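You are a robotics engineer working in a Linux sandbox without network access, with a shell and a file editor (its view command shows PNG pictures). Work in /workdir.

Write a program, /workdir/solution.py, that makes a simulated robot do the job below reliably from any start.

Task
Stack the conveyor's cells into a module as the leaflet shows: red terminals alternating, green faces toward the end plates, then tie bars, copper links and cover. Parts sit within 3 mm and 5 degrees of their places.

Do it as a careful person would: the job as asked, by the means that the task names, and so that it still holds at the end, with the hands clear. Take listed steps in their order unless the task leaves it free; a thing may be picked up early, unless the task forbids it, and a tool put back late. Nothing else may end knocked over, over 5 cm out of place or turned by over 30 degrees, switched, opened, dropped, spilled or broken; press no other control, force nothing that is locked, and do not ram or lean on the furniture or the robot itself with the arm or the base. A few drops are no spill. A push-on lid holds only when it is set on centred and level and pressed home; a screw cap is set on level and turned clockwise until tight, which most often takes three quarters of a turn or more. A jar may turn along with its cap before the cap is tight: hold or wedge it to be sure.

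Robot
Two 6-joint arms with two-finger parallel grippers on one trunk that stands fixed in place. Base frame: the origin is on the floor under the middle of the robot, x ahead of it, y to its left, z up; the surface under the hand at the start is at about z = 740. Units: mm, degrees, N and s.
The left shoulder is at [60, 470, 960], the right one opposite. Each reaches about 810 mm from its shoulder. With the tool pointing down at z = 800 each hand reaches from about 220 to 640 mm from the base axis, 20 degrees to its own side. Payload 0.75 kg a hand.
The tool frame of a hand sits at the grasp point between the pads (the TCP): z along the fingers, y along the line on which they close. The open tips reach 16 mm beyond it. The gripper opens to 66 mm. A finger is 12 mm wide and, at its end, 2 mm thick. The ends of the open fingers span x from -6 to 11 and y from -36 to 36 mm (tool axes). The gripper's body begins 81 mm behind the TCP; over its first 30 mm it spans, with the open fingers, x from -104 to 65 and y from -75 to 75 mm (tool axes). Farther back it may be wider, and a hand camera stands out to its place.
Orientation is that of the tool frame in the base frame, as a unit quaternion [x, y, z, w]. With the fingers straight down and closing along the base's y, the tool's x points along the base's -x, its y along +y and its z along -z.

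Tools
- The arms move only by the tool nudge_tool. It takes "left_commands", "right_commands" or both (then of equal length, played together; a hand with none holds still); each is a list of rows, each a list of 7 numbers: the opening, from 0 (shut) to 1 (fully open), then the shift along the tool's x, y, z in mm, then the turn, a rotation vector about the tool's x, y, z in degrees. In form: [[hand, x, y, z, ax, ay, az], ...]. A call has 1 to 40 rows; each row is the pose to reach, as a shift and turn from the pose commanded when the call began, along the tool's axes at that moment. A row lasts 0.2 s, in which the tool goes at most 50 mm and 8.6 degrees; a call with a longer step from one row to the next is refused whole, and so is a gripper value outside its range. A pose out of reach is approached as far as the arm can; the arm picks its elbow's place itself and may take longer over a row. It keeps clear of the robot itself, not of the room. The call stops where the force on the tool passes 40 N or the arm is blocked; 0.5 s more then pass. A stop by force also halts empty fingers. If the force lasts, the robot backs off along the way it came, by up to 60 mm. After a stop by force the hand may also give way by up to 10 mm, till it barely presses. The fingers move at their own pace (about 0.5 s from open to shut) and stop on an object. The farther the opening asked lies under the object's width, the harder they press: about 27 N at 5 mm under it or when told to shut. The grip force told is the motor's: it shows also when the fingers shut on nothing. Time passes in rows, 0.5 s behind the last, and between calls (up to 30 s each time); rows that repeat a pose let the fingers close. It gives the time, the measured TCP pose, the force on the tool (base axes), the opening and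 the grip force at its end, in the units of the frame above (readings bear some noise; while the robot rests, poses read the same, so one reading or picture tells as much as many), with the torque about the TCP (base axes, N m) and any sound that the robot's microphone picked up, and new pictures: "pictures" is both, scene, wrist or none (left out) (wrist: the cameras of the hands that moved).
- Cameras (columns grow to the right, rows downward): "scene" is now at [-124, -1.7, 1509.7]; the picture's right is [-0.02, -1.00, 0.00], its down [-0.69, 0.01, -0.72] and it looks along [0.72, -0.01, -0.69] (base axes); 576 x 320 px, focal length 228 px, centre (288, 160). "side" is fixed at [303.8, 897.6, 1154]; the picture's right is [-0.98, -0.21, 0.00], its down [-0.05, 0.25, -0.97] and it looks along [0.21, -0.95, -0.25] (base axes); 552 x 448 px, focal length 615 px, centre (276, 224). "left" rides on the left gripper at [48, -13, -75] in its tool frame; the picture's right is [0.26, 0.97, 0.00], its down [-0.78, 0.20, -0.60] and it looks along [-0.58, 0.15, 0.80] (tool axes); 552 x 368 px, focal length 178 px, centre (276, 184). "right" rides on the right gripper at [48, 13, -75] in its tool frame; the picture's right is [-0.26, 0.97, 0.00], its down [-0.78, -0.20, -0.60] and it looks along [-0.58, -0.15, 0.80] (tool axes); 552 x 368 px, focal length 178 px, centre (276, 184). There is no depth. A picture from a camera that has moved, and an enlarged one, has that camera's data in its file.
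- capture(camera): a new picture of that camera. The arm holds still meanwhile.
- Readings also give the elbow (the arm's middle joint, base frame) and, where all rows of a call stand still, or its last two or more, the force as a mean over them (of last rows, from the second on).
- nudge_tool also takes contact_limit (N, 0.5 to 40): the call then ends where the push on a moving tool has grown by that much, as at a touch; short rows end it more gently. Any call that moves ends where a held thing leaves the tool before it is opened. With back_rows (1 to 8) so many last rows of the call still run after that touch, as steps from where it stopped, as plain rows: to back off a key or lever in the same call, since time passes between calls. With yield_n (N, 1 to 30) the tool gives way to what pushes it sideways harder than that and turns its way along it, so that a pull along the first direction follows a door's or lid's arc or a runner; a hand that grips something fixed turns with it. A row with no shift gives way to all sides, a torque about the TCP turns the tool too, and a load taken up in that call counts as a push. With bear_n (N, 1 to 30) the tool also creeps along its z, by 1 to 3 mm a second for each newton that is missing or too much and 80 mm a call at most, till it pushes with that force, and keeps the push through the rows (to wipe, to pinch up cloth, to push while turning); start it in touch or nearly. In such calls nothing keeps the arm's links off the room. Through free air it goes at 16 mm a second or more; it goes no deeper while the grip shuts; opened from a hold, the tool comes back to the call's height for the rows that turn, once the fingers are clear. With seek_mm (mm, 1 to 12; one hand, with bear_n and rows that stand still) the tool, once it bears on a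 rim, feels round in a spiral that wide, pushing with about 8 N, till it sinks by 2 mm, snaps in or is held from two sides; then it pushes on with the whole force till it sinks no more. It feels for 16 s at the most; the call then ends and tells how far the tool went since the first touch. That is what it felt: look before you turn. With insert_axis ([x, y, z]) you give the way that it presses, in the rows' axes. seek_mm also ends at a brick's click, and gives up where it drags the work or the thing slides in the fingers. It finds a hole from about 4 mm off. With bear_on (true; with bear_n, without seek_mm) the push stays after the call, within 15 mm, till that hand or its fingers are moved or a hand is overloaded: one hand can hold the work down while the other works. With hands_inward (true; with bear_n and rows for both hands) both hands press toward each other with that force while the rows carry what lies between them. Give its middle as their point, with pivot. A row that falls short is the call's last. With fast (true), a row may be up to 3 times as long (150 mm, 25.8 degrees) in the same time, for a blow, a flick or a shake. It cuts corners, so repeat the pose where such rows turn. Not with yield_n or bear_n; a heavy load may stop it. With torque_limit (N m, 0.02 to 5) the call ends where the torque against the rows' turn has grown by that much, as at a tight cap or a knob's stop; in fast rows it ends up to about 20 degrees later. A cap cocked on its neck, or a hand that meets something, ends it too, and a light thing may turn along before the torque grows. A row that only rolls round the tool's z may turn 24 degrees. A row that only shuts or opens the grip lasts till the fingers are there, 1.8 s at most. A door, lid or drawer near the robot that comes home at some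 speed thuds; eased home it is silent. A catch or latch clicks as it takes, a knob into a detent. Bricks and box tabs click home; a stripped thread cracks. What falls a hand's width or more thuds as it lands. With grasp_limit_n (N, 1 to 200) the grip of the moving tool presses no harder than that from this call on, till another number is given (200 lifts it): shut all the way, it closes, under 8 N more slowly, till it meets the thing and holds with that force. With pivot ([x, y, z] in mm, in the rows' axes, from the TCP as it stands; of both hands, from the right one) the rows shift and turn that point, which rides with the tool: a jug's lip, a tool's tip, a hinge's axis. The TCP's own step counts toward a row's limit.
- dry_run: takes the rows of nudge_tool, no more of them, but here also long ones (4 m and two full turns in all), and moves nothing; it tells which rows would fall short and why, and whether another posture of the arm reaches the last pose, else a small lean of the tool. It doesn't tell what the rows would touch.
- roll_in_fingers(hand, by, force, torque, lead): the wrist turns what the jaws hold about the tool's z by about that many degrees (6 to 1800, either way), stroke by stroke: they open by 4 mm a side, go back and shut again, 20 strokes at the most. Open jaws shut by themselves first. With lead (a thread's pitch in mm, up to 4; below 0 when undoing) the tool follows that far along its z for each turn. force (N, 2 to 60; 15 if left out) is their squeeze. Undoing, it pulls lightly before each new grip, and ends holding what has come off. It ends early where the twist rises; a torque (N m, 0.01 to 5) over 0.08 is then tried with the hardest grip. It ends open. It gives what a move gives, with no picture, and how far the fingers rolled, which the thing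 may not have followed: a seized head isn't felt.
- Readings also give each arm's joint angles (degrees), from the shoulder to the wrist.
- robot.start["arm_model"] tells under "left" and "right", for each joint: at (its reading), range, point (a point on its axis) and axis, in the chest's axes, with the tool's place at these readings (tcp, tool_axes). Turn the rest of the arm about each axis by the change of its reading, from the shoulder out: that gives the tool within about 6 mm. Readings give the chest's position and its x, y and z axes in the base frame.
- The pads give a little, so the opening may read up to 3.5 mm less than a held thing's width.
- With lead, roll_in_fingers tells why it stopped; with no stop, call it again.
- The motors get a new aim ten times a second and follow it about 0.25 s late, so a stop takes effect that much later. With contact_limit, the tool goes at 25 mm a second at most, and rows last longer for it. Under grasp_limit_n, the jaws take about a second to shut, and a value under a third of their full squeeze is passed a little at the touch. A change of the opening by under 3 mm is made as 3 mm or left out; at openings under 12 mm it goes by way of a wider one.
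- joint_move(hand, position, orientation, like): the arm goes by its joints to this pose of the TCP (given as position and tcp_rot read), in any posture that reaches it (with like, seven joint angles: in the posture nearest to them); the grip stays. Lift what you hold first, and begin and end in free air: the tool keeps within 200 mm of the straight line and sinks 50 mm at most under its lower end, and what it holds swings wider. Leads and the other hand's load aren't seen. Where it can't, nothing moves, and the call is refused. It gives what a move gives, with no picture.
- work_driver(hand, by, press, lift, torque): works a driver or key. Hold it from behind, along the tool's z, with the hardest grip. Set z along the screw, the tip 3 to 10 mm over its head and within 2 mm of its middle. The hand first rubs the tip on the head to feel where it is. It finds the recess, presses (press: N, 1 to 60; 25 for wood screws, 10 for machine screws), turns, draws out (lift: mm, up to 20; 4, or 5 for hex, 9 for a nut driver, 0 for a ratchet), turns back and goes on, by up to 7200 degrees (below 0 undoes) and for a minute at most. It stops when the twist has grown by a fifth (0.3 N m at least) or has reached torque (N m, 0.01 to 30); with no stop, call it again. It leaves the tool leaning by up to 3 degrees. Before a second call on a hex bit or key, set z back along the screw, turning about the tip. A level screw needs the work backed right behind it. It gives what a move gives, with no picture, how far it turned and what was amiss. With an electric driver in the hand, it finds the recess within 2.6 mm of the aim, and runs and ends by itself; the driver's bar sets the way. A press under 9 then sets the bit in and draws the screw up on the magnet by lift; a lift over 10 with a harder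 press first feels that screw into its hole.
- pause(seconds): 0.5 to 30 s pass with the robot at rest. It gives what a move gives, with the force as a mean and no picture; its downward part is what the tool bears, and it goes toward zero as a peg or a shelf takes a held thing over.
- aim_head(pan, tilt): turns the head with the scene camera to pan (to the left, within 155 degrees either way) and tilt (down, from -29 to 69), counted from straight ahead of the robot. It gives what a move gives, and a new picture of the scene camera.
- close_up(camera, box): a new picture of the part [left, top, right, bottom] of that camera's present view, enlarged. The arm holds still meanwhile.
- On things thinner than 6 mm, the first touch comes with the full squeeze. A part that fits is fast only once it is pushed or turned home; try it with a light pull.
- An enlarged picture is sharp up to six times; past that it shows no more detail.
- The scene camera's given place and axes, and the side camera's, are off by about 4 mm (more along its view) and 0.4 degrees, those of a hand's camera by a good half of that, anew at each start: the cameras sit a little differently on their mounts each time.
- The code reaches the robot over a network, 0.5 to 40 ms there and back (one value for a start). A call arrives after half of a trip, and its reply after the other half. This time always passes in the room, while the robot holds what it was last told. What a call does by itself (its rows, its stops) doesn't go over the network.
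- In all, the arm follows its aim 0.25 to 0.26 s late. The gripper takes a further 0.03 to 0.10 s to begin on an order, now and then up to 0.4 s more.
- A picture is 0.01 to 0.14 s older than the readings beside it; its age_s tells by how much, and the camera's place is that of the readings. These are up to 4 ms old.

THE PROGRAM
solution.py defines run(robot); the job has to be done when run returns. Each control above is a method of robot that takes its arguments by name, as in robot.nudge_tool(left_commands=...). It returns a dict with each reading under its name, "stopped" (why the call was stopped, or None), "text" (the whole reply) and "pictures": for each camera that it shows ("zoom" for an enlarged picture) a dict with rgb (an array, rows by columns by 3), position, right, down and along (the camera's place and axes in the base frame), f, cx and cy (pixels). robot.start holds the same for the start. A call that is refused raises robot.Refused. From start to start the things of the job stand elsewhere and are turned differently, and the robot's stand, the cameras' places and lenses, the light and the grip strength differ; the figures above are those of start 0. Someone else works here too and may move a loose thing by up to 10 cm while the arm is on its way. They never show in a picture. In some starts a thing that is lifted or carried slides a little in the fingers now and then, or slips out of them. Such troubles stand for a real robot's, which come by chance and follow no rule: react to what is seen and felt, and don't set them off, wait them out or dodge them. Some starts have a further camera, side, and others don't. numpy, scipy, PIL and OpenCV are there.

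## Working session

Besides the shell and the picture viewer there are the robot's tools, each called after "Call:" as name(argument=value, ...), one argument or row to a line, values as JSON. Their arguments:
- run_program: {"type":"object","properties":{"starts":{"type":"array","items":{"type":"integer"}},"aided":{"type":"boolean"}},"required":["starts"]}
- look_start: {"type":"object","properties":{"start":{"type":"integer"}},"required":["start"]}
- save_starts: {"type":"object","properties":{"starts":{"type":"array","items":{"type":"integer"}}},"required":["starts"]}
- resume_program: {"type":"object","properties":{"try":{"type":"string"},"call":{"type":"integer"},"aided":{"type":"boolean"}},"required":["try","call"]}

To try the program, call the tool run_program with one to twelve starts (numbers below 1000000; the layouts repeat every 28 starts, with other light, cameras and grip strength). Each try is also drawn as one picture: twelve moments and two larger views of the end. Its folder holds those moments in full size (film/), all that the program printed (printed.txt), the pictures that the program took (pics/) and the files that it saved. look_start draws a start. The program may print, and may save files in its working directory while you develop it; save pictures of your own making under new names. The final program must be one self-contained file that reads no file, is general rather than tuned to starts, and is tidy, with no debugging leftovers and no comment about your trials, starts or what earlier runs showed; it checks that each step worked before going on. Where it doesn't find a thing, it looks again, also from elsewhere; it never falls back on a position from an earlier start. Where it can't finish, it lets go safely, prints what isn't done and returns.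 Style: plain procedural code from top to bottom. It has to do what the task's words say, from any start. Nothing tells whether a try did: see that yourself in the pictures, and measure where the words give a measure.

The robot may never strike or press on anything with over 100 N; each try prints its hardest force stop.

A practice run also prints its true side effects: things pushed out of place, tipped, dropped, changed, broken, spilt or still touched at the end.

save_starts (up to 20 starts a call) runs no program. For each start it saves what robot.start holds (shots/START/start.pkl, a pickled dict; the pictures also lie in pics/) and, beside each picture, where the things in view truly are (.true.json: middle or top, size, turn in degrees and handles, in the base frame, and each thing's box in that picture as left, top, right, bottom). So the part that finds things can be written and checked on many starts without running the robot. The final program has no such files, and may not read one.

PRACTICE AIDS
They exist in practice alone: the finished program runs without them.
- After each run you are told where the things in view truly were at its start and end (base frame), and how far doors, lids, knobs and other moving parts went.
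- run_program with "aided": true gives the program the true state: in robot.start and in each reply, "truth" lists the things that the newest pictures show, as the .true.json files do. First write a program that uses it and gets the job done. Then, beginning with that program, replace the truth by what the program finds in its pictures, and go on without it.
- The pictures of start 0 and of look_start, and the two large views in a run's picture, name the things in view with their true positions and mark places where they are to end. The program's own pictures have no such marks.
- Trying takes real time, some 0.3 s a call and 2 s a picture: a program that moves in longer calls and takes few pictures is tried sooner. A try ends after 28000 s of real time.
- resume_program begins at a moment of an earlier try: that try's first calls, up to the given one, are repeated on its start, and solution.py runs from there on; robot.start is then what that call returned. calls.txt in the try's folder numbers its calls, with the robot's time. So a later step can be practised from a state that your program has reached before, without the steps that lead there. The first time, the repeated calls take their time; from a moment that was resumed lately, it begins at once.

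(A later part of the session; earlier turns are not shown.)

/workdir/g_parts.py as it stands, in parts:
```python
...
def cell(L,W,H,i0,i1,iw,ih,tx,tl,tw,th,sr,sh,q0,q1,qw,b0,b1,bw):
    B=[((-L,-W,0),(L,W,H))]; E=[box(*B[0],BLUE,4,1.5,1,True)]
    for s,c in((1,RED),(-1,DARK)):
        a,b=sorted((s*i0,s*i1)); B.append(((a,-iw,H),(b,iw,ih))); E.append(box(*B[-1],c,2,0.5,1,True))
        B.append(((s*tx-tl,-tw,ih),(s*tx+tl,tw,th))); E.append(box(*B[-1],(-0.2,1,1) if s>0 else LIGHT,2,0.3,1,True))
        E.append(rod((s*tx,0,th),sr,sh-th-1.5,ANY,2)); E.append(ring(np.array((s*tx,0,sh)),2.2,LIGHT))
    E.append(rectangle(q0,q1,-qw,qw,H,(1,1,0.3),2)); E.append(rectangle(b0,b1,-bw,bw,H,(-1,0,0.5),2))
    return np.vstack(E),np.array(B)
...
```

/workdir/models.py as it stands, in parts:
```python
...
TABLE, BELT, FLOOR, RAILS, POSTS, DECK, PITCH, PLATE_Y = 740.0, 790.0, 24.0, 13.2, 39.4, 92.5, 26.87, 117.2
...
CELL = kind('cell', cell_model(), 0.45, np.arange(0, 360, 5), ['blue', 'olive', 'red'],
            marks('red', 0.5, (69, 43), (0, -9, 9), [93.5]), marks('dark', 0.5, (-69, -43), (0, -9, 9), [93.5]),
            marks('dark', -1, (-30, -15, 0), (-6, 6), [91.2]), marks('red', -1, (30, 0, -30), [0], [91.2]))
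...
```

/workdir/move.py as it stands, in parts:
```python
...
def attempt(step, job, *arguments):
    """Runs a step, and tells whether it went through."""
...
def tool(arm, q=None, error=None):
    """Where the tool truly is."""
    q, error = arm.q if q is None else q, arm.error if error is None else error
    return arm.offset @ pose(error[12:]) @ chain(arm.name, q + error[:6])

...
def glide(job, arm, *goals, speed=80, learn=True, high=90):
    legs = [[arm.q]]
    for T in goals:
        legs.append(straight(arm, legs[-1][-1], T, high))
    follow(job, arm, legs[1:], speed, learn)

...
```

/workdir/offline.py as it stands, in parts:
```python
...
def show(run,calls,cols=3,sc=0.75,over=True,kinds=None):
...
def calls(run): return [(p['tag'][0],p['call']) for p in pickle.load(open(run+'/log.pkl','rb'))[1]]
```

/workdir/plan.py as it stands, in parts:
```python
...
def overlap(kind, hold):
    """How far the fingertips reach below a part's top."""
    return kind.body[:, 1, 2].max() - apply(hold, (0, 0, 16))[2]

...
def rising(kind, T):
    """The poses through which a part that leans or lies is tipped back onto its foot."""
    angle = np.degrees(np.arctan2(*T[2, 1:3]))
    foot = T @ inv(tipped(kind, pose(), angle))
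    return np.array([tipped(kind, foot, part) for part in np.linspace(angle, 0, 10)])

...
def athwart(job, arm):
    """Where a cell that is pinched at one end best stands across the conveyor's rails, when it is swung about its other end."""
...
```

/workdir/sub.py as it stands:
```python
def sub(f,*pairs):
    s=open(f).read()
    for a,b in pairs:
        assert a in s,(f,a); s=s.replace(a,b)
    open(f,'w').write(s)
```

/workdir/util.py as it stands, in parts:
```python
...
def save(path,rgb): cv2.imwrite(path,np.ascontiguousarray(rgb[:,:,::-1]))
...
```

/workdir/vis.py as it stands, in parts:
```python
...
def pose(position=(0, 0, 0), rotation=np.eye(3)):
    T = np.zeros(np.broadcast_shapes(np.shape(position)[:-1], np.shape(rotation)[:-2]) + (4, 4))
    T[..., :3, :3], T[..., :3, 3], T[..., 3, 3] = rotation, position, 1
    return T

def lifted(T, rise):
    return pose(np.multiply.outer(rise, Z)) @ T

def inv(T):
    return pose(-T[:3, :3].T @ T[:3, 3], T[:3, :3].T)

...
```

```bash
cd /workdir && diff bak13/hand.py hand.py; diff bak13/plan.py plan.py; diff bak13/find.py find.py; diff bak13/job.py job.py | head -60; cat exp_j.py
```

```text
24c24
<     T, share, _ = best_fit([pic], looks(thing.kind, thing.pose), thing.pose, cov, solids(apart_from(job.things, thing)))
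---
>     T, share, _ = best_fit([pic], looks(thing.kind, thing.pose, thing.green), thing.pose, cov, solids(apart_from(job.things, thing)))
194a195,208
> def steady(job, arm, cell, grasp):
>     """Brings a cell that is pinched by a stud to stand upright between two rails of the conveyor or across them, since it topples off a single one."""
>     arm.held, arm.grasp = cell, grasp
>     arm.grip = arm.gripped = inv(tool(arm)) @ cell.pose
>     for _ in range(4):
>         sink(job, arm, 9)
>         need(sight_held(job, arm, wrist_picture(job, arm, outline(cell))), 'the cell is not seen in the fingers')
>         leaning = abs(cell.pose[2, 1]) > 0.1
>         goal = rising(CELL, cell.pose)[-1] if leaning else athwart(job, arm)
>         print('  steady', cell.pose[:3, 3], cell.pose[2, :2], cell.pose[0, 0], difference(goal, cell.pose), arm.gap)  #dbg
>         if not leaning and (cell.pose[2, 3] < BELT + 4 or stretch(goal, cell.pose) < 12):
>             break
>         glide(job, arm, lifted(tool(arm), 4), *lifted(goal, (4, 0)) @ inv(arm.grip), speed=40, learn=False)
> 
201c215,217
<     wrist_picture(job, arm, outline(thing)); print('  swung', arm.gap)  #dbg
---
>     print('  swung', arm.gap)  #dbg
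>     if thing.kind is CELL and level_under(job, thing.pose) == BELT:
>         steady(job, arm, thing, grasp)
210a227
>         arm.held = None
85c85
<     """Free places where a thing can be set down for a new grip."""
---
>     """Free places where a thing can be set down for a new grip; for want of any, those just beside its own."""
94a95,97
>     if not len(poses):
>         poses = pose(turn(np.outer(range(0, 360, 20), Z)) @ (40 * X)) @ upright(thing.pose, TABLE)
>         poses = poses[headroom(ground[1], poses, foot) > -1]
282a286,298
> 
> def athwart(job, arm):
>     """Where a cell that is pinched at one end best stands across the conveyor's rails, when it is swung about its other end."""
>     T, hold, ground = upright(arm.held.pose, BELT + 8), inv(arm.grip), relief(job, apart_from(job.things, arm.held))
>     end, choices = np.sign(hold[0, 3]) * X, []
>     for side in (-1, 1):
>         stands = T @ pose(-74 * end, turn(np.outer(np.arange(0, 30, 2), side * Z))) @ pose(74 * end)
>         free = headroom(ground[1], stands, np.outer(np.arange(0, 75, 10), end) + 13 * side * np.cross(Z, end)) > -8
>         free &= trouble(arm, stands @ hold, np.full(len(stands), arm.grasp.gap), ground, 8) < np.inf
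>         choices += [T, *stands[np.logical_and.accumulate(free)]]
>     local, (near, far) = inv(job.base.pose) @ choices, job.conveyor[:, 0] + (48, -48)
>     overhang = np.abs(local[:, 0, 3] - local[:, 0, 3].clip(near, far))
>     return choices[np.argmax(np.minimum(np.abs(local[:, 0, 0]), 0.36) - overhang / 50 - stretch(np.array(choices), T) / 1000)]
4c4,5
< ATTITUDES = [((0, 0), (0, 0)), ((0, 0), (-50, 50)), ((-50, -8), (-12, 12)), ((8, 50), (-12, 12)), ((-100, -65), (-20, 20)), ((65, 100), (-20, 20))]
---
> ATTITUDES = [((0, 0), (0, 0)), ((0, 0), (-50, 50)), ((-50, -8), (-12, 12)), ((8, 50), (-12, 12)), ((-100, -65), (-20, 20)), ((65, 100), (-20, 20)),
>              ((-90, -90), (0, 0)), ((90, 90), (0, 0))]
130c131,132
<     starts = [(upright(T, level_under(job, T)), 0.3, size) for T, size in ((below, 20), (places[0], 8))] + [(T, 5, 6) for T in [below, thing.pose] + places]
---
>     starts = [(upright(T, level_under(job, T)), 0.3, size) for T, size in ((below, 20), (places[0], 8))]
>     starts += [(T, 5, 6) for T in [below, thing.pose] + places[:6]] + [(T, 0.5, 8) for T in places[6:]]
132,134c134,136
<         T = best_fit(pics, looks(kind, start), start, spread((size, size, play), play, size), others)[0]
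<         fits = [fit(pics, looks(kind, start), T @ pose(rotation=turn(yaw * Z)), spread((3, 3, play / 2), play / 2, 2), others) for yaw in (0, 180)]
<         T, share, _ = max(fits, key=lambda result: result[1])
---
>         T = best_fit(pics, looks(kind, start, thing.green), start, spread((size, size, play), play, size), others)[0]
>         fits = [fit(pics, looks(kind, T, thing.green), T, spread((3, 3, play / 2), play / 2, 2), others) for T in (T, T @ pose(rotation=turn(180 * Z)))]
>         T, share, _ = max(fits, key=lambda result: result[1] + 0.1 * (looks(kind, result[0], thing.green) is GREEN_FACE_UP))
107c107
<     """Moves one of the loose things aside that lie in a slot, or that bar an easier way of a thing to it: links or, if there is no way at all, cells.
---
>     """Moves one of the loose things aside that lie in a slot, or that bar an easier way of a thing to it: links or, if there is no way at all, any.
112,114c112,114
<     for least, kind in (12, LINK), (np.inf, CELL):
<         movable = [other for other in others if other.kind is LINK or other.kind is kind]
<         if cost < least or thing.kind is LINK or (easier := plan(job, thing, slot, apart_from(job.things, *movable))).cost >= cost - 2:
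---
>     for least, kinds in (np.inf if thing.kind is LINK else 12, [LINK]), (np.inf, [LINK, CELL]), (np.inf, [kind for kind, _ in PARTS]):
>         movable = [other for other in others if any(other.kind is kind for kind in kinds)]
>         if cost < least or (easier := plan(job, thing, slot, apart_from(job.things, *movable))).cost >= cost - 2:
116a117
>         ends = [rooms[0], rooms[-1]][:1 + (cost == np.inf)]
118c119
<         barring = [(other, rooms if other.kind is CELL else rooms[:1]) for other in movable]
---
>         barring = [(other, rooms if other.kind.hinges else ends) for other in movable]
def topple(job, thing, home, shift, yaw, angle):
    arm, ground = job.arms[0], relief(job, apart_from(job.things, thing))
    ways = [w for w in CELL.grasps if overlap(CELL, w.hold) < 32]
    costs = trouble(arm, thing.pose @ np.array([w.reach for w in ways]), np.array([w.gap for w in ways]), ground) + [w.cost for w in ways]
    print('TOPPLE', costs.min(), shift, yaw, angle)
    make_room(job, arm)
    take(job, arm, thing, ways[costs.argmin()])
    if home[:3, 0] @ thing.pose[:3, 0] < 0: home = home @ pose(rotation=turn(180 * Z))
    goal = moved(home, np.r_[shift, 0, 9, 0, 0, yaw])
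    glide(job, arm, lifted(goal, 15) @ inv(arm.grip))
    angle *= -np.sign(goal[0, 1])      # positive: toward +x
    glide(job, arm, lifted(tipped(thing.kind, goal, angle), -1) @ inv(arm.grip), learn=False)
    arm.held = None
    set_gap(job, arm, 34)
    glide(job, arm, backed(tool(arm), 40), backed(lifted(tool(arm), 60), 70), learn=False)
    thing.pose = lifted(goal, 20)
    lose(job, thing); search(job)

def recover(job, label, cell):
    mark(job, label)
    for _ in range(4):
        print('STATE', cell.pose[:3, 3].round().tolist(), round(lean_of(cell.pose)), cell.pose[0, 0].round(2), len(job.lost))
        if not raise_fallen(job): break
    return not job.lost and lean_of(cell.pose) < 12

def go_on(job):
    rng = np.random.default_rng(int(abs(job.base.pose[1, 3]) * 10))
    front = sorted(loose(job, CELL), key=lambda c: c.pose[1, 3])[:4]; front.sort(key=lambda c: c.pose[0, 3])
    A, home = front[1], front[1].pose.copy()
    leg = plan(job, front[0], job.slots[1], job.things, [job.base], [obstacle([job.conveyor + [[0], [90]]], job.base.pose)])
    if leg.cost < np.inf: transfer(job, front[0], leg)
    for k in range(3):
        attempt(topple, job, A, home, rng.uniform(-2, 20), rng.uniform(-3, 3), -22)
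        if not recover(job, 'flat%d' % k, A): return
    leg = plan(job, A, job.slots[2], job.things)
    if leg.cost < np.inf: attempt(take, job, leg.arm, A, leg.grasp); put_aside(job, leg.arm)
    for arm in job.arms: attempt(park, job, arm)
```

```bash
cd /workdir && cat offline.py | head -80; for s in 141 118; do tail -60 runs/046_start$s/calls.txt | cut -c1-110 | grep -n "close_up\|capture" | head -20; ls runs/046_start$s/pics | tail -30 | tr '\n' ' '; done
```

```text
"""offline helpers: job from a run's mark"""
import builtins, pickle, io, time
builtins.LOG=[]; builtins.keep=lambda *a,**k:None; builtins.mark=lambda *a:None
from job import *
from dev import load_run, overlay, save, mont
np.set_printoptions(suppress=True,linewidth=200,precision=2)
KINDS={k.name:k for k in (BASE,CELL,PLATE,BAR,LINK,COVER)}
class Unpk(pickle.Unpickler):
    def persistent_load(s,i): return KINDS.get(i)
def load_job(run,label):
    job=Unpk(io.BytesIO(pickle.load(open(run+'/marks.pkl','rb'))[label][1])).load()
    for t in job.things+getattr(job,'lost',[]): t.stops=getattr(t,'stops',[])
    return job
def show(run,calls,cols=3,sc=0.75,over=True,kinds=None):
    LOG,P=load_run(run); ims=[]
    for p in P:
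        if p['call'] in calls:
            im=p['rgb'].copy(); th=[(KINDS[n],T) for n,T in p['things']]
            if over:
                for k,T in th:
                    if kinds is None or k.name in kinds: im=overlay(p,k,T,[(U,j.boxes) for j,U in th if U is not T],im=im)
            ims.append((im,'%s %d'%(p['tag'],p['call'])))
    save('tmp/m.png',mont([i[0] for i in ims],cols,[i[1] for i in ims],sc))
def calls(run): return [(p['tag'][0],p['call']) for p in pickle.load(open(run+'/log.pkl','rb'))[1]]
1:60 125.7 s close_up
3:62 129.6 s close_up
11:70 148.9 s close_up
16:75 155.7 s close_up
22:81 169.5 s close_up
23:82 169.5 s close_up
24:83 169.5 s close_up
25:84 169.6 s close_up
27:86 191.7 s close_up
29:88 194.8 s close_up
40:99 215.0 s close_up
43:102 220.0 s close_up
46:105 224.8 s close_up
50:109 233.6 s close_up
51:110 233.6 s close_up
52:111 233.6 s close_up
53:112 233.7 s close_up
55:114 257.2 s close_up
57:116 262.6 s close_up
58:117 262.6 s close_up
104_zoom.json 104_zoom.png 107_zoom.json 107_zoom.png 109_zoom.json 109_zoom.png 121_zoom.json 121_zoom.png 125_zoom.json 125_zoom.png 128_zoom.json 128_zoom.png 133_zoom.json 133_zoom.png 134_zoom.json 134_zoom.png 135_zoom.json 135_zoom.png 136_zoom.json 136_zoom.png 139_zoom.json 139_zoom.png 141_zoom.json 141_zoom.png 142_zoom.json 142_zoom.png 143_zoom.json 143_zoom.png 144_zoom.json 144_zoom.png 2:77 138.2 s close_up
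8:83 151.3 s close_up
9:84 151.3 s close_up
10:85 151.3 s close_up
11:86 151.3 s close_up
13:88 172.9 s close_up
15:90 176.2 s close_up
25:100 195.1 s close_up
28:103 200.3 s close_up
34:109 212.1 s close_up
35:110 212.1 s close_up
36:111 212.1 s close_up
37:112 212.2 s close_up
39:114 233.8 s close_up
41:116 238.6 s close_up
42:117 238.6 s close_up
43:118 238.6 s close_up
44:119 238.7 s close_up
46:121 259.6 s close_up
48:123 264.2 s close_up
139_zoom.json 139_zoom.png 140_zoom.json 140_zoom.png 141_zoom.json 141_zoom.png 142_zoom.json 142_zoom.png 145_zoom.json 145_zoom.png 147_zoom.json 147_zoom.png 148_zoom.json 148_zoom.png 149_zoom.json 149_zoom.png 150_zoom.json 150_zoom.png 153_zoom.json 153_zoom.png 155_zoom.json 155_zoom.png 157_zoom.json 157_zoom.png 158_zoom.json 158_zoom.png 159_zoom.json 159_zoom.png 160_zoom.json 160_zoom.png 
```

```bash
cd /workdir && cat move.py && cat models.py
```

```text
from arm import *
from see import *
PLAY = np.array([0.17, 0.8, 0.5, 0.2, 0.27, 0.2])
SAG = np.array([0, -1.2, -0.25, 0, -0.15, 0])
JITTER = np.array([0.1, 0.13, 0.2, 0.13, 0.2, 0.13])
GIVE = np.array([0, 0.0095, 0.01, 0.02, 0.02, 0])
SUBSETS = np.array(list(product((0, 1), repeat=6)))[1:]
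LOWEST, HIGHEST, LEANS = np.array([-167, -80, 34, -167, 14, -167]), np.array([167, 65, 148, 167, 120, 167]), np.arange(-10, 45, 0.2)
MOUNT = {'left': pose((47.7, -12.6, -74.7), turn((-31.14, -23.95, 72.45))), 'right': pose((47.7, 12.6, -74.8), turn((-25.68, -33.35, 100.83)))}
ERRORS = np.r_[1, 0.7, 0.7, 2.5, 2, 2.5, 2.5, 2.5, 2.5, 0.25, 0.25, 0.25, 6, 6, 5]

class Mishap(Exception):
    """A step has not gone as planned."""

def need(condition, failure):
    if not condition:
        raise Mishap(failure)

def attempt(step, job, *arguments):
    """Runs a step, and tells whether it went through."""
    try:
        step(job, *arguments)
    except (Mishap, job.robot.Refused, np.linalg.LinAlgError) as mishap:
        print(f'{step.__name__}: {mishap}')
        return False
    return True

def new_arm(name, picture):
    """`error` holds the offsets of the six joints, of the camera's mount and of the shoulder;
    `offset` is what the last picture of the module added to them."""
    return SimpleNamespace(name=name, error=np.zeros(15), spread=np.diag(ERRORS ** 2), offset=pose(), opening=1.0, aim=None,
                           held=None, grip=None, parked=False, adrift=False, bias=SAG.copy(),
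                           lens={'f': picture['f'], 'centre': picture['centre']})

def note(job, reply):
    for arm in job.arms:
        arm.q = joints(arm.name, pose(reply[arm.name + '_position'], Rotation.from_quat(reply[arm.name + '_tcp_rot']).as_matrix()))
        arm.gap = reply[arm.name + '_finger_gap']
        if arm.held:
            arm.held.pose = tool(arm) @ arm.grip
    job.reply = reply

def tool(arm, q=None, error=None):
    """Where the tool truly is."""
    q, error = arm.q if q is None else q, arm.error if error is None else error
    return arm.offset @ pose(error[12:]) @ chain(arm.name, q + error[:6])

def camera(arm, q=None, error=None):
    error = arm.error if error is None else error
    return tool(arm, q, error) @ moved(MOUNT[arm.name], error[6:12])

def reading_for(arm, T):
    return joints(arm.name, pose(-arm.error[12:]) @ inv(arm.offset) @ T) - arm.error[:6]

def slopes(arm):
    """The tool's step for a degree of each joint."""
    T, *others = tool(arm, arm.q + np.vstack([np.zeros(6), 0.01 * np.eye(6)]))
    return np.array([difference(other, T) / 0.01 for other in others]).T

def strain(q):
    """Below 0 where the joints have room to spare at these readings; else by how many degrees they lack it."""
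    return np.maximum(LOWEST - q, q - HIGHEST).max(-1)

def too_heavy(q, weight):
    """Whether the shoulder, which then still holds and lowers the arm, is too weak to raise it at these readings."""
    _, a, b, roll, bend, _ = np.radians(q).T
    elbow = 60 * np.cos(a) + 300 * np.sin(a)
    wrist = elbow + 300 * np.sin(a + b)
    tip = wrist + 205 * (np.cos(bend) * np.sin(a + b) + np.sin(bend) * np.cos(roll) * np.cos(a + b))
    return (7.85 * elbow + 8.73 * wrist + (2.84 + weight) * tip).T > 11300

def load(arm):
    return arm.held.kind.weight if arm.held else 0

def slipped(arm):
    return arm.held is not None and arm.gap < arm.grasp.width - 5

def adapt(arm, change):
    """Corrects the joints' sag by what a move has shown. More than friction explains means that the commanded pose has drifted."""
    arm.adrift |= (np.abs(arm.bias + change - SAG) > 2 * PLAY).any()
    arm.bias = np.clip(arm.bias + change, SAG - 1.5 * PLAY, SAG + 1.5 * PLAY)

def centres(arm, path):
    """The commands under which the joints rest at the readings of a path, midway in their friction."""
    rise = [chain(arm.name, path + e)[..., 2, 3] - chain(arm.name, path)[..., 2, 3] for e in np.eye(6)]
    return path + arm.bias + load(arm) * GIVE * np.transpose(rise)

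def jump(job, arm, q):
    """Goes to the readings q by the joints; this also fixes the pose that the arm is told. Tells whether it went."""
    if arm.adrift:
        arm.bias, arm.adrift = SAG.copy(), False
    T = chain(arm.name, centres(arm, q))
    try:
        note(job, job.robot.joint_move(hand=arm.name, position=T[:3, 3].tolist(), orientation=Rotation.from_matrix(T[:3, :3]).as_quat().tolist(),
                                       like=np.insert(q, 2, 0).tolist()))
    except job.robot.Refused:
        arm.aim = chain(arm.name, arm.q) if arm.aim is None else arm.aim
        return False
    arm.aim = T
    return True

def send(job, arm, commands):
    """Plays joint commands as rows, adding rows where a step is too long."""
    aims = [arm.aim]
    for T in chain(arm.name, np.array(commands)):
        step = difference(T, aims[-1])
        parts = int(max(np.linalg.norm(step[:3]) / 49, np.linalg.norm(step[3:]) / 8.4)) + 1
        aims += [moved(aims[-1], step * (k + 1) / parts) for k in range(parts)]
    for first in range(1, len(aims), 40):
        steps = [inv(arm.aim) @ T for T in aims[first:first + 40]]
        rows = [np.r_[arm.opening, step[:3, 3], rotvec(step[:3, :3])].tolist() for step in steps]
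        note(job, job.robot.nudge_tool(**{arm.name + '_commands': rows}))
        arm.aim = aims[first + len(rows) - 1]
        arm.adrift |= 'out of reach' in job.reply['text']
        if job.reply['stopped']:
            print('STOP', tool(arm)[:3, 3], arm.q, arm.gap)  #dbg
            for each in job.arms:
                each.aim, each.adrift = chain(each.name, each.q), True
        need(not slipped(arm), 'the part has slipped out of the fingers')
        need(not job.reply['stopped'], job.reply['stopped'])

def posture(arm, T, low, high):
    """Readings for a tool pose, leaned about the foot of what is held as far as the reach and the shoulder's bounds demand."""
    pivot = (T @ arm.grip if arm.held else T)[:3, 3]
    q = reading_for(arm, pose(pivot, turn(np.outer(LEANS, unit(np.cross(pivot - shoulder(arm.name), Z))))) @ pose(-pivot) @ T)
    best = q[(np.maximum(strain(q) - 2, 0) + np.abs(np.clip(q[:, 1], low, high) - q[:, 1]) + 0.2 * np.abs(LEANS)).argmin()]
    best[1] = np.clip(best[1], low, high)
    return np.clip(best, LOWEST - 3, HIGHEST + 3)

def through(arm, start, poses, highs):
    """Readings from those at the start through tool poses. At each, the shoulder angle stays under its high if it can."""
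    path = [start]
    for T, high in zip(poses, highs):
        low = path[-1][1] if too_heavy(path[-1], load(arm)) else -90
        path.append(posture(arm, T, low, max(low, high)))

def straight(arm, start, T, high):
    A = tool(arm, start)
    step = difference(T, A)
    shares = np.linspace(0, 1, int(np.linalg.norm(step[:3]) / 12) + 2)[1:]
    return through(arm, start, [moved(A, share * step) for share in shares], [high] * len(shares))

def paced(arm, path, speed):
    """Readings along a path, one for each row, slow at both ends."""
    T = chain(arm.name, path)
    turns = np.linalg.norm(rotvec(T[1:, :3, :3] @ T[:-1, :3, :3].transpose(0, 2, 1)), axis=1)
    rows = np.r_[0, np.cumsum(np.maximum(np.linalg.norm(np.diff(T[:, :3, 3], axis=0), axis=1) / (0.2 * speed), turns / 7.5))]
    count = int(rows[-1] + min(rows[-1], 2) + 0.98)
    pace = np.minimum(np.minimum(np.arange(count), np.arange(count)[::-1]) + 1, 3)
    return np.transpose([np.interp(np.cumsum(pace) / max(pace.sum(), 1) * rows[-1], rows, column) for column in path.T])

def pauses(arm, path):
    """The rows of a path after which the held thing has come a short way, shortest if that is broadside on."""
    feet, ends = tool(arm, path) @ arm.grip, np.c_[arm.held.kind.boxes[0], (1, 1)].T * [[1], [1], [0], [1]]
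    steps = (np.linalg.inv(feet[:-1]) @ feet[1:] @ ends - ends)[:, :3] / [[80], [36], [70]]
    return np.flatnonzero(np.diff(np.cumsum(np.linalg.norm(steps, axis=1).max(1)) // 1)) + 1

def follow(job, arm, legs, speed, learn=True, watch=None):
    """Moves along paths of readings, leading each joint by its sag and friction, and lets the joints come to rest.
    Till the last path, a shoulder that is heavily laden is braced against sinking. At each pause, `watch` gets the readings that are due."""
    rows, before = [paced(arm, leg, speed) for leg in legs], arm.q
    path = np.vstack([*rows, legs[-1][-1]])
    braced = too_heavy(path, load(arm) + 1) & (np.arange(len(path)) < len(path) - len(rows[-1]) - 1) & (load(arm) > 0)
    commands, way, anchor, rest = [], np.zeros(6), arm.q, centres(arm, path)
    for q, centre, brace in zip(path, rest, braced):
        going = np.abs(q - anchor) > 0.12
        way, anchor = np.where(going, np.sign(q - anchor), way), np.where(going, q, anchor)
        if brace:
            way[1] = 0 if going[1] and way[1] > 0 else -2
        commands.append(centre + way * PLAY)
    arm.parked, done = False, 0
    for row in pauses(arm, path) if watch else ():
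        send(job, arm, commands[done:row + 1])
        watch(path[row])
        done = row + 1
    send(job, arm, commands[done:] + [commands[-1], rest[-1]])
    LOG.append(('glide', arm.name, before, path[-1], commands[-1], way, arm.q, arm.held and arm.held.kind.name, arm.bias.copy(), job.reply[arm.name + '_force'], learn))  #dbg
    if learn:
        adapt(arm, 0.4 * np.clip(path[-1] - arm.q, -1, 1) * (np.abs(path[-1] - before) > 0.6))

def glide(job, arm, *goals, speed=80, learn=True, high=90):
    legs = [[arm.q]]
    for T in goals:
        legs.append(straight(arm, legs[-1][-1], T, high))
    follow(job, arm, legs[1:], speed, learn)

def hunt(job, arm, T, point, tolerance, tries=10):
    """Brings the tool to T in small steps of few joints, till the miss at `point` is within tolerance along each axis.
    A miss in height is counted along the way on which the shoulder alone would lower the point. Gives the miss in mm."""
    stuck, A = np.zeros(6), lever(point - T[:3, 3])
    drop = A @ slopes(arm)[:, 1]
    A[:2] -= np.outer(drop[:2] / drop[2], A[2])
    A /= np.array(tolerance)[:, None]
    for count in range(tries + 1):
        miss, J = A @ difference(T, tool(arm)), A @ slopes(arm)
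        if miss @ miss < 1.5 + 0.2 * count or count == tries:
            print('  hunt', count, miss * tolerance)  #dbg
            return np.linalg.norm((miss * tolerance)[:3])
        steps = np.linalg.pinv(J * SUBSETS[:, None]) @ miss * SUBSETS
        steps /= np.maximum(np.abs(steps).max(1, keepdims=True) / 2, 1)
        cost = ((steps @ J.T - miss) ** 2).sum(1) + SUBSETS @ ((J * JITTER) ** 2).sum(0) + 0.1 * (steps ** 2).sum(1)
        cost[(steps[:, 1] < 0) & too_heavy(arm.q, load(arm)) | (strain(arm.q + steps) > max(4, strain(arm.q)))] = np.inf
        step = steps[cost.argmin()]
        before, rest = arm.q, centres(arm, arm.q + step)
        command = rest + np.sign(step) * (PLAY + stuck * JITTER)
        send(job, arm, [command, command, rest])
        LOG.append(('hunt', arm.name, before, before + step, command, np.sign(step), arm.q, arm.held and arm.held.kind.name, arm.bias.copy(), job.reply[arm.name + '_force'], True))  #dbg
        stuck = np.where(step != 0, (stuck + 0.5) * (np.abs(arm.q - before) < 0.3 * np.abs(step)), stuck)
        adapt(arm, 0.25 * np.clip(before + step - arm.q, -0.6, 0.6))

def set_gap(job, arm, gap):
    arm.opening = gap / 66
    note(job, job.robot.nudge_tool(**{arm.name + '_commands': [[arm.opening, 0, 0, 0, 0, 0, 0]]}))

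def close_up(job, name, view, points, margin):
    """An enlarged picture of the part of a camera's view that holds the points."""
    uv = project(view, points)
    lo, hi = np.maximum(uv.min(0) - margin, 0), np.minimum(uv.max(0) + margin, 2 * view['centre'])
    if (hi - lo < 20).any():
        lo, hi = np.zeros(2), 2 * view['centre']
    return as_picture(job.robot.close_up(camera=name, box=np.r_[lo, hi].round().tolist())['pictures']['zoom'])

def wrist_picture(job, arm, points, margin=20):
    """A picture of the points by the hand's camera, with the fingers masked."""
    eye = camera(arm)
    pic = close_up(job, arm.name, {**arm.lens, 'pose': eye}, points, margin)
    slope = np.array([difference(camera(arm, error=arm.error + 0.1 * e), eye) / 0.1 for e in np.eye(15)]).T
    pic.update(pose=eye, doubt=slope @ arm.spread @ slope.T + spread(1, 0.3))
    mask = np.zeros(pic['rgb'].shape[:2], np.uint8)
    for side in (-1, 1):
        uv = project(pic, apply(tool(arm), finger(side, arm.gap))).clip(-9000, 9000).astype(np.int32)
        for lower, upper in zip(uv, uv[1:]):
            cv2.fillConvexPoly(mask, cv2.convexHull(np.vstack([lower, upper])), 1)
    pic['mask'] = cv2.distanceTransform(1 - mask, cv2.DIST_L2, 3) < 0.025 * pic['f']
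    keep(arm.name, pic, q=arm.q, gap=arm.gap, tool=tool(arm), error=arm.error, held=arm.held and (arm.held.kind.name, arm.grip), things=[(t.kind.name, t.pose) for t in job.things])  #dbg
    return pic

def scene_pictures(job, middles, width):
    """Enlarged pictures by the scene camera, each about `width` mm wide at one of the points."""
    pics, (right, down) = [], job.scene['pose'][:3, :2].T
    for middle in middles:
        pic = close_up(job, 'scene', job.scene, middle + width * np.outer((-1, 1), 0.5 * right + 0.2 * down), 0)
        pic.update(pose=job.scene['pose'], doubt=job.scene['doubt'])
        keep('scene', pic, things=[(t.kind.name, t.pose) for t in job.things])  #dbg
        pics.append(pic)
    return pics

def group(things, origin):
    """Several things as one model about `origin`."""
    edges = np.vstack([placed(looks(thing.kind, thing.pose).edges, inv(origin) @ thing.pose) for thing in things])
    return SimpleNamespace(edges=edges, boxes=np.vstack([np.sort(apply(inv(origin) @ thing.pose, thing.kind.boxes), 1) for thing in things]))

def best_fit(pics, model, guess, cov, others=(), rounds=5):
    """Fits from several starts until two agree on the best pose."""
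    results, draws = [], np.random.default_rng(1).normal(size=(rounds, 6)) @ np.linalg.cholesky(cov).T
    for k in range(rounds):
        results.append(fit(pics, model, moved(guess, 0.8 * draws[k] * (k > 0)), cov, others))
        results.sort(key=lambda result: -result[1])
        if k and results[1][1] > max(0.5, results[0][1] - 0.02):
            break
    return results[0]

def outline(thing):
    return apply(thing.pose, thing.kind.edges[::5, :3])
from vis import *
DARK, LIGHT, RED, BLUE = (-1, -1, -1), (1, 1, 1), (1, -0.7, -0.7), (-1, -0.1, 0.6)
TEAL, GREEN, COPPER, GOLDEN, ORANGE = (-1, 0.65, 0.3), (-1, 0.3, -0.7), (1, 0, -1), (0.3, 1, -1), (1, -0.1, -1)
COLOURS = ['red', 'copper', 'teal', 'dark', 'grey', 'olive', 'blue', 'dim']
TABLE, BELT, FLOOR, RAILS, POSTS, DECK, PITCH, PLATE_Y = 740.0, 790.0, 24.0, 13.2, 39.4, 92.5, 26.87, 117.2

def span(sign, a, b):
    return min(sign * a, sign * b), max(sign * a, sign * b)

def base_model():
    """The fixture; its origin lies on the table under the middle of the module."""
    boxes = [((-100.8, -148.6, 0), (100.8, 179.2, 15.6)), ((-74.3, -144.6, 15.6), (74.3, 174.6, FLOOR))]
    edges = [box(*boxes[0], ANY, 8, 1, 0.3, True), box(*boxes[1], TEAL, 5, foot=True)]
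    for s in (-1, 1):
        x0, x1 = span(s, 74, 83.4)
        for y0, y1 in ((-PLATE_Y + 13.3, PLATE_Y - 13.3), (PLATE_Y + 13.3, 173)):
            boxes.append(((x0, y0, 15.6), (x1, y1, 37.2)))
            edges.append(box(*boxes[-1], GREEN, 5, 1))
        x0, x1 = span(s, 75.4, 97)
        for y in (-PLATE_Y, PLATE_Y):
            boxes.append(((x0, y - 13.3, 15.6), (x1, y + 13.3, 63.4)))
            edges += [box(*boxes[-1], DARK, 2.5, 1.5), rectangle(*span(s, 75.4, 87.5), y - 4.1, y + 4.1, 63.4, DARK, 2.5)]
    for k in range(8):
        corners = [(-83.5, (k - 3.5) * PITCH + y, z) for y, z in ((-8.6, 19.8), (8.6, 19.8), (8.6, 36.5), (-8.6, 36.5))]
        edges.append(patch(corners, -X, (0.3, -1, -0.1) if k % 2 else (1, -0.6, -0.2), 3, 0.6 if k % 2 else 1))
    return np.vstack(edges), np.array(boxes)

def cell_model():
    """Origin under the middle, x toward the red terminal; a green face is on the side of +y."""
    boxes = [((-73.8, -13.25, 0), (73.8, 13.25, 91.2))]
    edges = [box(*boxes[0], BLUE, 5, 0.3, 0.7, foot=True),
             rectangle(14.35, 32.1, -8.65, 8.65, 91.2, (1, 1, 0.3), 2.5), rectangle(-11.65, 11.65, -7, 7, 91.2, (-1, 0, 0.5), 2.5)]
    for s in (-1, 1):
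        x0, x1 = span(s, 39.6, 72.25)
        boxes += [((x0, -12.15, 91.2), (x1, 12.15, 93.5)), ((56 * s - 9.15, -8.8, 93.5), (56 * s + 9.15, 8.8, 95.35)),
                  ((56 * s - 2.9, -2.9, 95.35), (56 * s + 2.9, 2.9, 103.5))]
        edges += [box(*boxes[-3], RED if s > 0 else DARK, 2.5, 0.5, foot=True),
                  box(*boxes[-2], (-0.2, 1, 1) if s > 0 else LIGHT, 2.5, 0.3, foot=True),
                  line((-39, 12.05 * s, 91.2), (39, 12.05 * s, 91.2), s * Y, Z, Z, (1, 0.4, 0.3), 2.5)]
    return np.vstack(edges), np.array(boxes)

def plate_model():
    """Origin under the middle, x along it."""
    boxes = [((-74, -9, 0), (74, 9, DECK)), ((74, -3, 0), (85.7, 3, 60)), ((-85.7, -3, 0), (-74, 3, 60)), ((-11, -4, DECK), (11, 4, 124.6))]
    edges = [box(*boxes[0], ANY, 5, 0.3, 0.7, True), box(*boxes[1], ANY, 4, 1, 0.7, True), box(*boxes[2], ANY, 4, 1, 0.7, True), box(*boxes[3], ANY, 2.5, 2, 0.7)]
    for s in (-1, 1):
        boxes.append(((26 * s - 2.6, -2.6, DECK), (26 * s + 2.6, 2.6, 108.5)))
        edges += [rod((26 * s, 0, DECK), 3, 14, ANY, 3, weight=0.5), ring(np.array((0, 4 * s, 112.5)), 3.2, DARK, 12, normal=s * Y),
                  rectangle(36.75 * s, 53.45 * s, -6.3, 6.3, DECK, DARK, 2), rectangle(55.7 * s, 70.4 * s, -6.3, 6.3, DECK, DARK, 2),
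                  line((-74, 9 * s, DECK), (74, 9 * s, DECK), s * Y, Z, Z, ANY, 5, 0.7)]
    return np.vstack(edges), np.array(boxes)

def bar_model():
    boxes = [((-128, -7.8, 0), (128, 7.8, 10))]
    edges = [box(*boxes[0], DARK, 3, foot=True)] + [ring(np.array((s * 117.2, 0, 10)), 4, ANY, weight=0.5) for s in (-1, 1)]
    return np.vstack(edges), np.array(boxes)

def link_model(colour):
    sheet = box((-24.5, -10, 0), (24.5, 10, 1.6), colour, 1.5, 0.3, foot=True)
    edges = [sheet[np.abs(sheet[:, 0]) > 5]]
    for s in (-1, 1):
        arch = ring(np.array((0, 10 * s, 5.4)), 5, colour, 24, normal=s * Y)
        arch = arch[arch[:, 2] > 5.5]
        arch[:, 12:15], arch[:, 6:9] = arch[:, 6:9], unit(arch[:, 6:9] + s * Y)
        edges += [hole((13.45 * s, 0, 1.6), 4.5, 1.6, colour, 24), arch]
    return np.vstack(edges), np.array([((-4.8, -10, 0), (4.8, 10, 8)), ((-3, -10, 0), (3, 10, 10))])

def cover_model():
    boxes = [((-40.4, -9.2, 21.1), (40.4, 9.2, 39.5))]
    edges = [box(*boxes[0], ORANGE, 3, 2, foot=True), box((-133.9, -76.2, 20), (133.9, 76.2, 21.1), ORANGE, 5, foot=True),
             rectangle(-130.3, 130.3, -72.6, 72.6, 21.1, (-1, 0.1, 1), 5)]
    for s in (-1, 1):
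        for u in (-1, 1):
            (x0, x1), (y0, y1) = span(s, 110.9, 124.5), span(u, 40.4, 76.3)
            boxes.append(((x0, y0, 0), (x1, y1, 18.5)))
            edges.append(box(*boxes[-1], ORANGE, 3, 0.5, 0.7, True))
    return np.vstack(edges), np.array(boxes)

def marks(colour, weight, xs, ys, zs):
    """Points of a part that show a colour, or with a negative weight must not show it."""
    points = list(product(xs, ys, zs))
    return [(*point, COLOURS.index(colour), weight / len(points)) for point in points]

def kind(name, model, share, yaws, skin, *groups, glass=()):
    """A kind of part. A true fit finds at least `share` of its edges; a search starts from the first of its marks.
    Its `boxes` hide what lies behind them, the first in the colours of its `skin`; its `body` also has what can be seen through."""
    edges, boxes = model
    return SimpleNamespace(name=name, edges=edges, boxes=boxes, body=np.array([*boxes, *glass]), share=share, yaws=yaws,
                           skin=[COLOURS.index(colour) for colour in skin], marks=np.vstack(groups))

BASE = kind('base', base_model(), 0.55, np.arange(-30, 31, 3), ['teal'],
            marks('teal', 1, (0, -50, 66), (15, -136, -60, 90, 166), [FLOOR]),
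            marks('teal', -1, (0, -50, 66), (-154, 186), [FLOOR]), marks('teal', -1, (-88, 100), (-60, 15, 90), [FLOOR]))
CELL = kind('cell', cell_model(), 0.45, np.arange(0, 360, 5), ['blue', 'olive', 'red'],
            marks('red', 0.5, (69, 43), (0, -9, 9), [93.5]), marks('dark', 0.5, (-69, -43), (0, -9, 9), [93.5]),
            marks('dark', -1, (-30, -15, 0), (-6, 6), [91.2]), marks('red', -1, (30, 0, -30), [0], [91.2]))
PLATE = kind('end plate', plate_model(), 0.65, np.arange(0, 360, 4), ['dim'],
             marks('dark', 0.5, (63, 45, -45, -63), [0], [92]), marks('grey', 0.5, (-64, -32, 0, 32, 64), [0], (15, 45, 75)),
             marks('dark', -1, (-15, 15), [0], (80, 92)), marks('grey', -0.3, (-84, 84), [0], (80, 100)))
BAR = kind('tie bar', bar_model(), 0.78, np.arange(0, 180, 2.5), ['dark'],
           marks('dark', 1, (0, -122, -90, -60, -30, 30, 60, 90, 122), [0], [7]),
           marks('dark', -1, (-100, -50, 0, 50, 100), (-17, 17), [5]), marks('dark', -1, (-138, 138), [0], [5]))
LINK = kind('copper link', link_model(COPPER), 0.6, np.arange(0, 180, 10), ['copper'],
            marks('copper', 0.2, (0, -6, 6), (0, -6, 6), [3]), marks('copper', 0.8, (-21, -11, 11, 21), (-7, 7), [1.6]),
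            marks('copper', -1, (-19, 19), (-16, 16), [1.6]), marks('copper', -1, (-31, 31), (-5, 5), [1.6]))
COVER = kind('cover', cover_model(), 0.6, np.arange(0, 180, 4), ['copper'],
             marks('copper', 0.6, (0, -34, -17, 17, 34), [0], [33.5]), marks('copper', 0.4, (-118, 118), (-58, 58), [9.5]),
             marks('copper', -1, (-56, 56), [0], [27.5]), marks('copper', -1, (-25, 25), (-35, 35), [21.5]),
             glass=[((-133.9, -76.2, 18.5), (133.9, 76.2, 21.1))])
LINK_ON_CELLS = SimpleNamespace(edges=link_model(GOLDEN)[0], boxes=LINK.boxes)
STRIPES = [patch([(-69.1, 13.25, z), (69.1, 13.25, z), (69.1, 13.25, z + 9.9), (-69.1, 13.25, z + 9.9)], Y, DARK, 4) for z in (3.2, 78.1)]
GREEN_FACE_UP = SimpleNamespace(edges=np.vstack([CELL.edges, *STRIPES]), boxes=CELL.boxes)

def looks(kind, T, green=False):
    """The model of a kind at a pose: a toppled cell may show its green face,
    and over the cells' red and black a link shows other colour steps than over the table."""
    if green and T[2, 1] > 0.4:
        return GREEN_FACE_UP
    return LINK_ON_CELLS if kind is LINK and T[2, 3] > TABLE + 100 else kind
```

```bash
cd /workdir && python3 -c "
from offline import *
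print(calls('runs/046_start141')[-22:])
print(calls('runs/046_start118')[-30:])
import numpy as np
from PIL import Image
show('runs/046_start141',[86,88,99,102,105],cols=3,sc=0.8,kinds=['cell'])
a=Image.open('tmp/m.png').copy()
show('runs/046_start118',[88,90,100,103],cols=3,sc=0.8,kinds=['cell'])
b=Image.open('tmp/m.png')
im=Image.new('RGB',(max(a.width,b.width),a.height+b.height)); im.paste(a,(0,0)); im.paste(b,(0,a.height)); im.save('tmp/m.png'); print(im.size)
"
```

```text
[('l', 60), ('l', 62), ('l', 70), ('l', 75), ('s', 81), ('s', 82), ('s', 83), ('s', 84), ('l', 86), ('l', 88), ('l', 99), ('l', 102), ('l', 105), ('s', 109), ('s', 110), ('s', 111), ('s', 112), ('l', 114), ('s', 116), ('s', 117), ('s', 118), ('s', 119)]
[('l', 69), ('l', 77), ('s', 83), ('s', 84), ('s', 85), ('s', 86), ('l', 88), ('l', 90), ('l', 100), ('l', 103), ('s', 109), ('s', 110), ('s', 111), ('s', 112), ('l', 114), ('s', 116), ('s', 117), ('s', 118), ('s', 119), ('l', 121), ('s', 123), ('s', 124), ('s', 125), ('s', 126), ('l', 128), ('l', 130), ('s', 132), ('s', 133), ('s', 134), ('s', 135)]
(1326, 1176)
```

View /workdir/tmp/m.png

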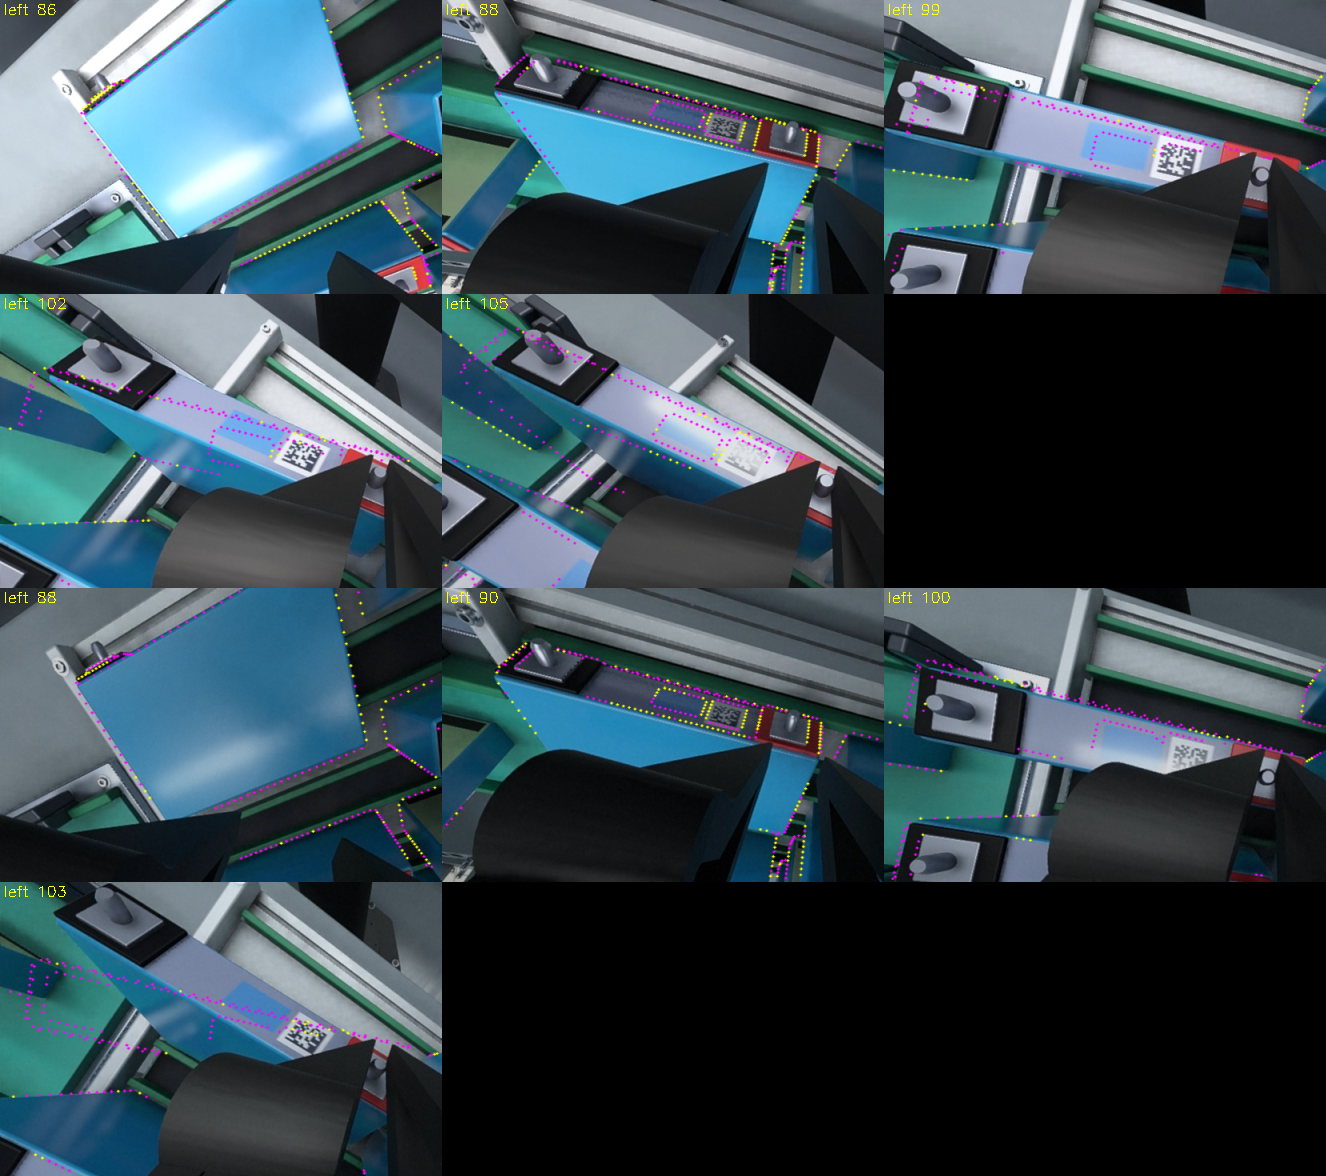

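```bash
cd /workdir && PYTHONPATH=. python3 - <<'E'
from sub import sub
sub('hand.py',("""        leaning = abs(cell.pose[2, 1]) > 0.1
        goal = rising(CELL, cell.pose)[-1] if leaning else athwart(job, arm)
""","""        goal = athwart(job, arm)
"""),("        if not leaning and (cell.pose[2, 3] < BELT + 4","        if abs(cell.pose[2, 1]) < 0.1 and (cell.pose[2, 3] < BELT + 4"),
("glide(job, arm, lifted(tool(arm), 4), *lifted(goal, (4, 0)) @ inv(arm.grip), speed=40, learn=False)",
 "glide(job, arm, lifted(tool(arm), 16))\n        glide(job, arm, *lifted(goal, (16, 4)) @ inv(arm.grip), speed=40, learn=False)"))
sub('exp_j.py',("    for k in range(3):\n        attempt(topple","    for k in range(2):\n        attempt(topple"),("ways = [w for w in CELL.grasps if overlap(CELL, w.hold) < 32]","ways = [w for w in CELL.grasps if overlap(CELL, w.hold) < 45]"))
E
sed -n '/^def steady/,/^def tip_up/p' hand.py; python3 build.py vis.py models.py arm.py see.py move.py plan.py hand.py find.py job.py exp_j.py
```

```text
def steady(job, arm, cell, grasp):
    """Brings a cell that is pinched by a stud to stand upright between two rails of the conveyor or across them, since it topples off a single one."""
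    arm.held, arm.grasp = cell, grasp
    arm.grip = arm.gripped = inv(tool(arm)) @ cell.pose
    for _ in range(4):
        sink(job, arm, 9)
        need(sight_held(job, arm, wrist_picture(job, arm, outline(cell))), 'the cell is not seen in the fingers')
        goal = athwart(job, arm)
        print('  steady', cell.pose[:3, 3], cell.pose[2, :2], cell.pose[0, 0], difference(goal, cell.pose), arm.gap)  #dbg
        if abs(cell.pose[2, 1]) < 0.1 and (cell.pose[2, 3] < BELT + 4 or stretch(goal, cell.pose) < 12):
            break
        glide(job, arm, lifted(tool(arm), 16))
        glide(job, arm, *lifted(goal, (16, 4)) @ inv(arm.grip), speed=40, learn=False)

def tip_up(job, arm, thing, grasp, slip):
```

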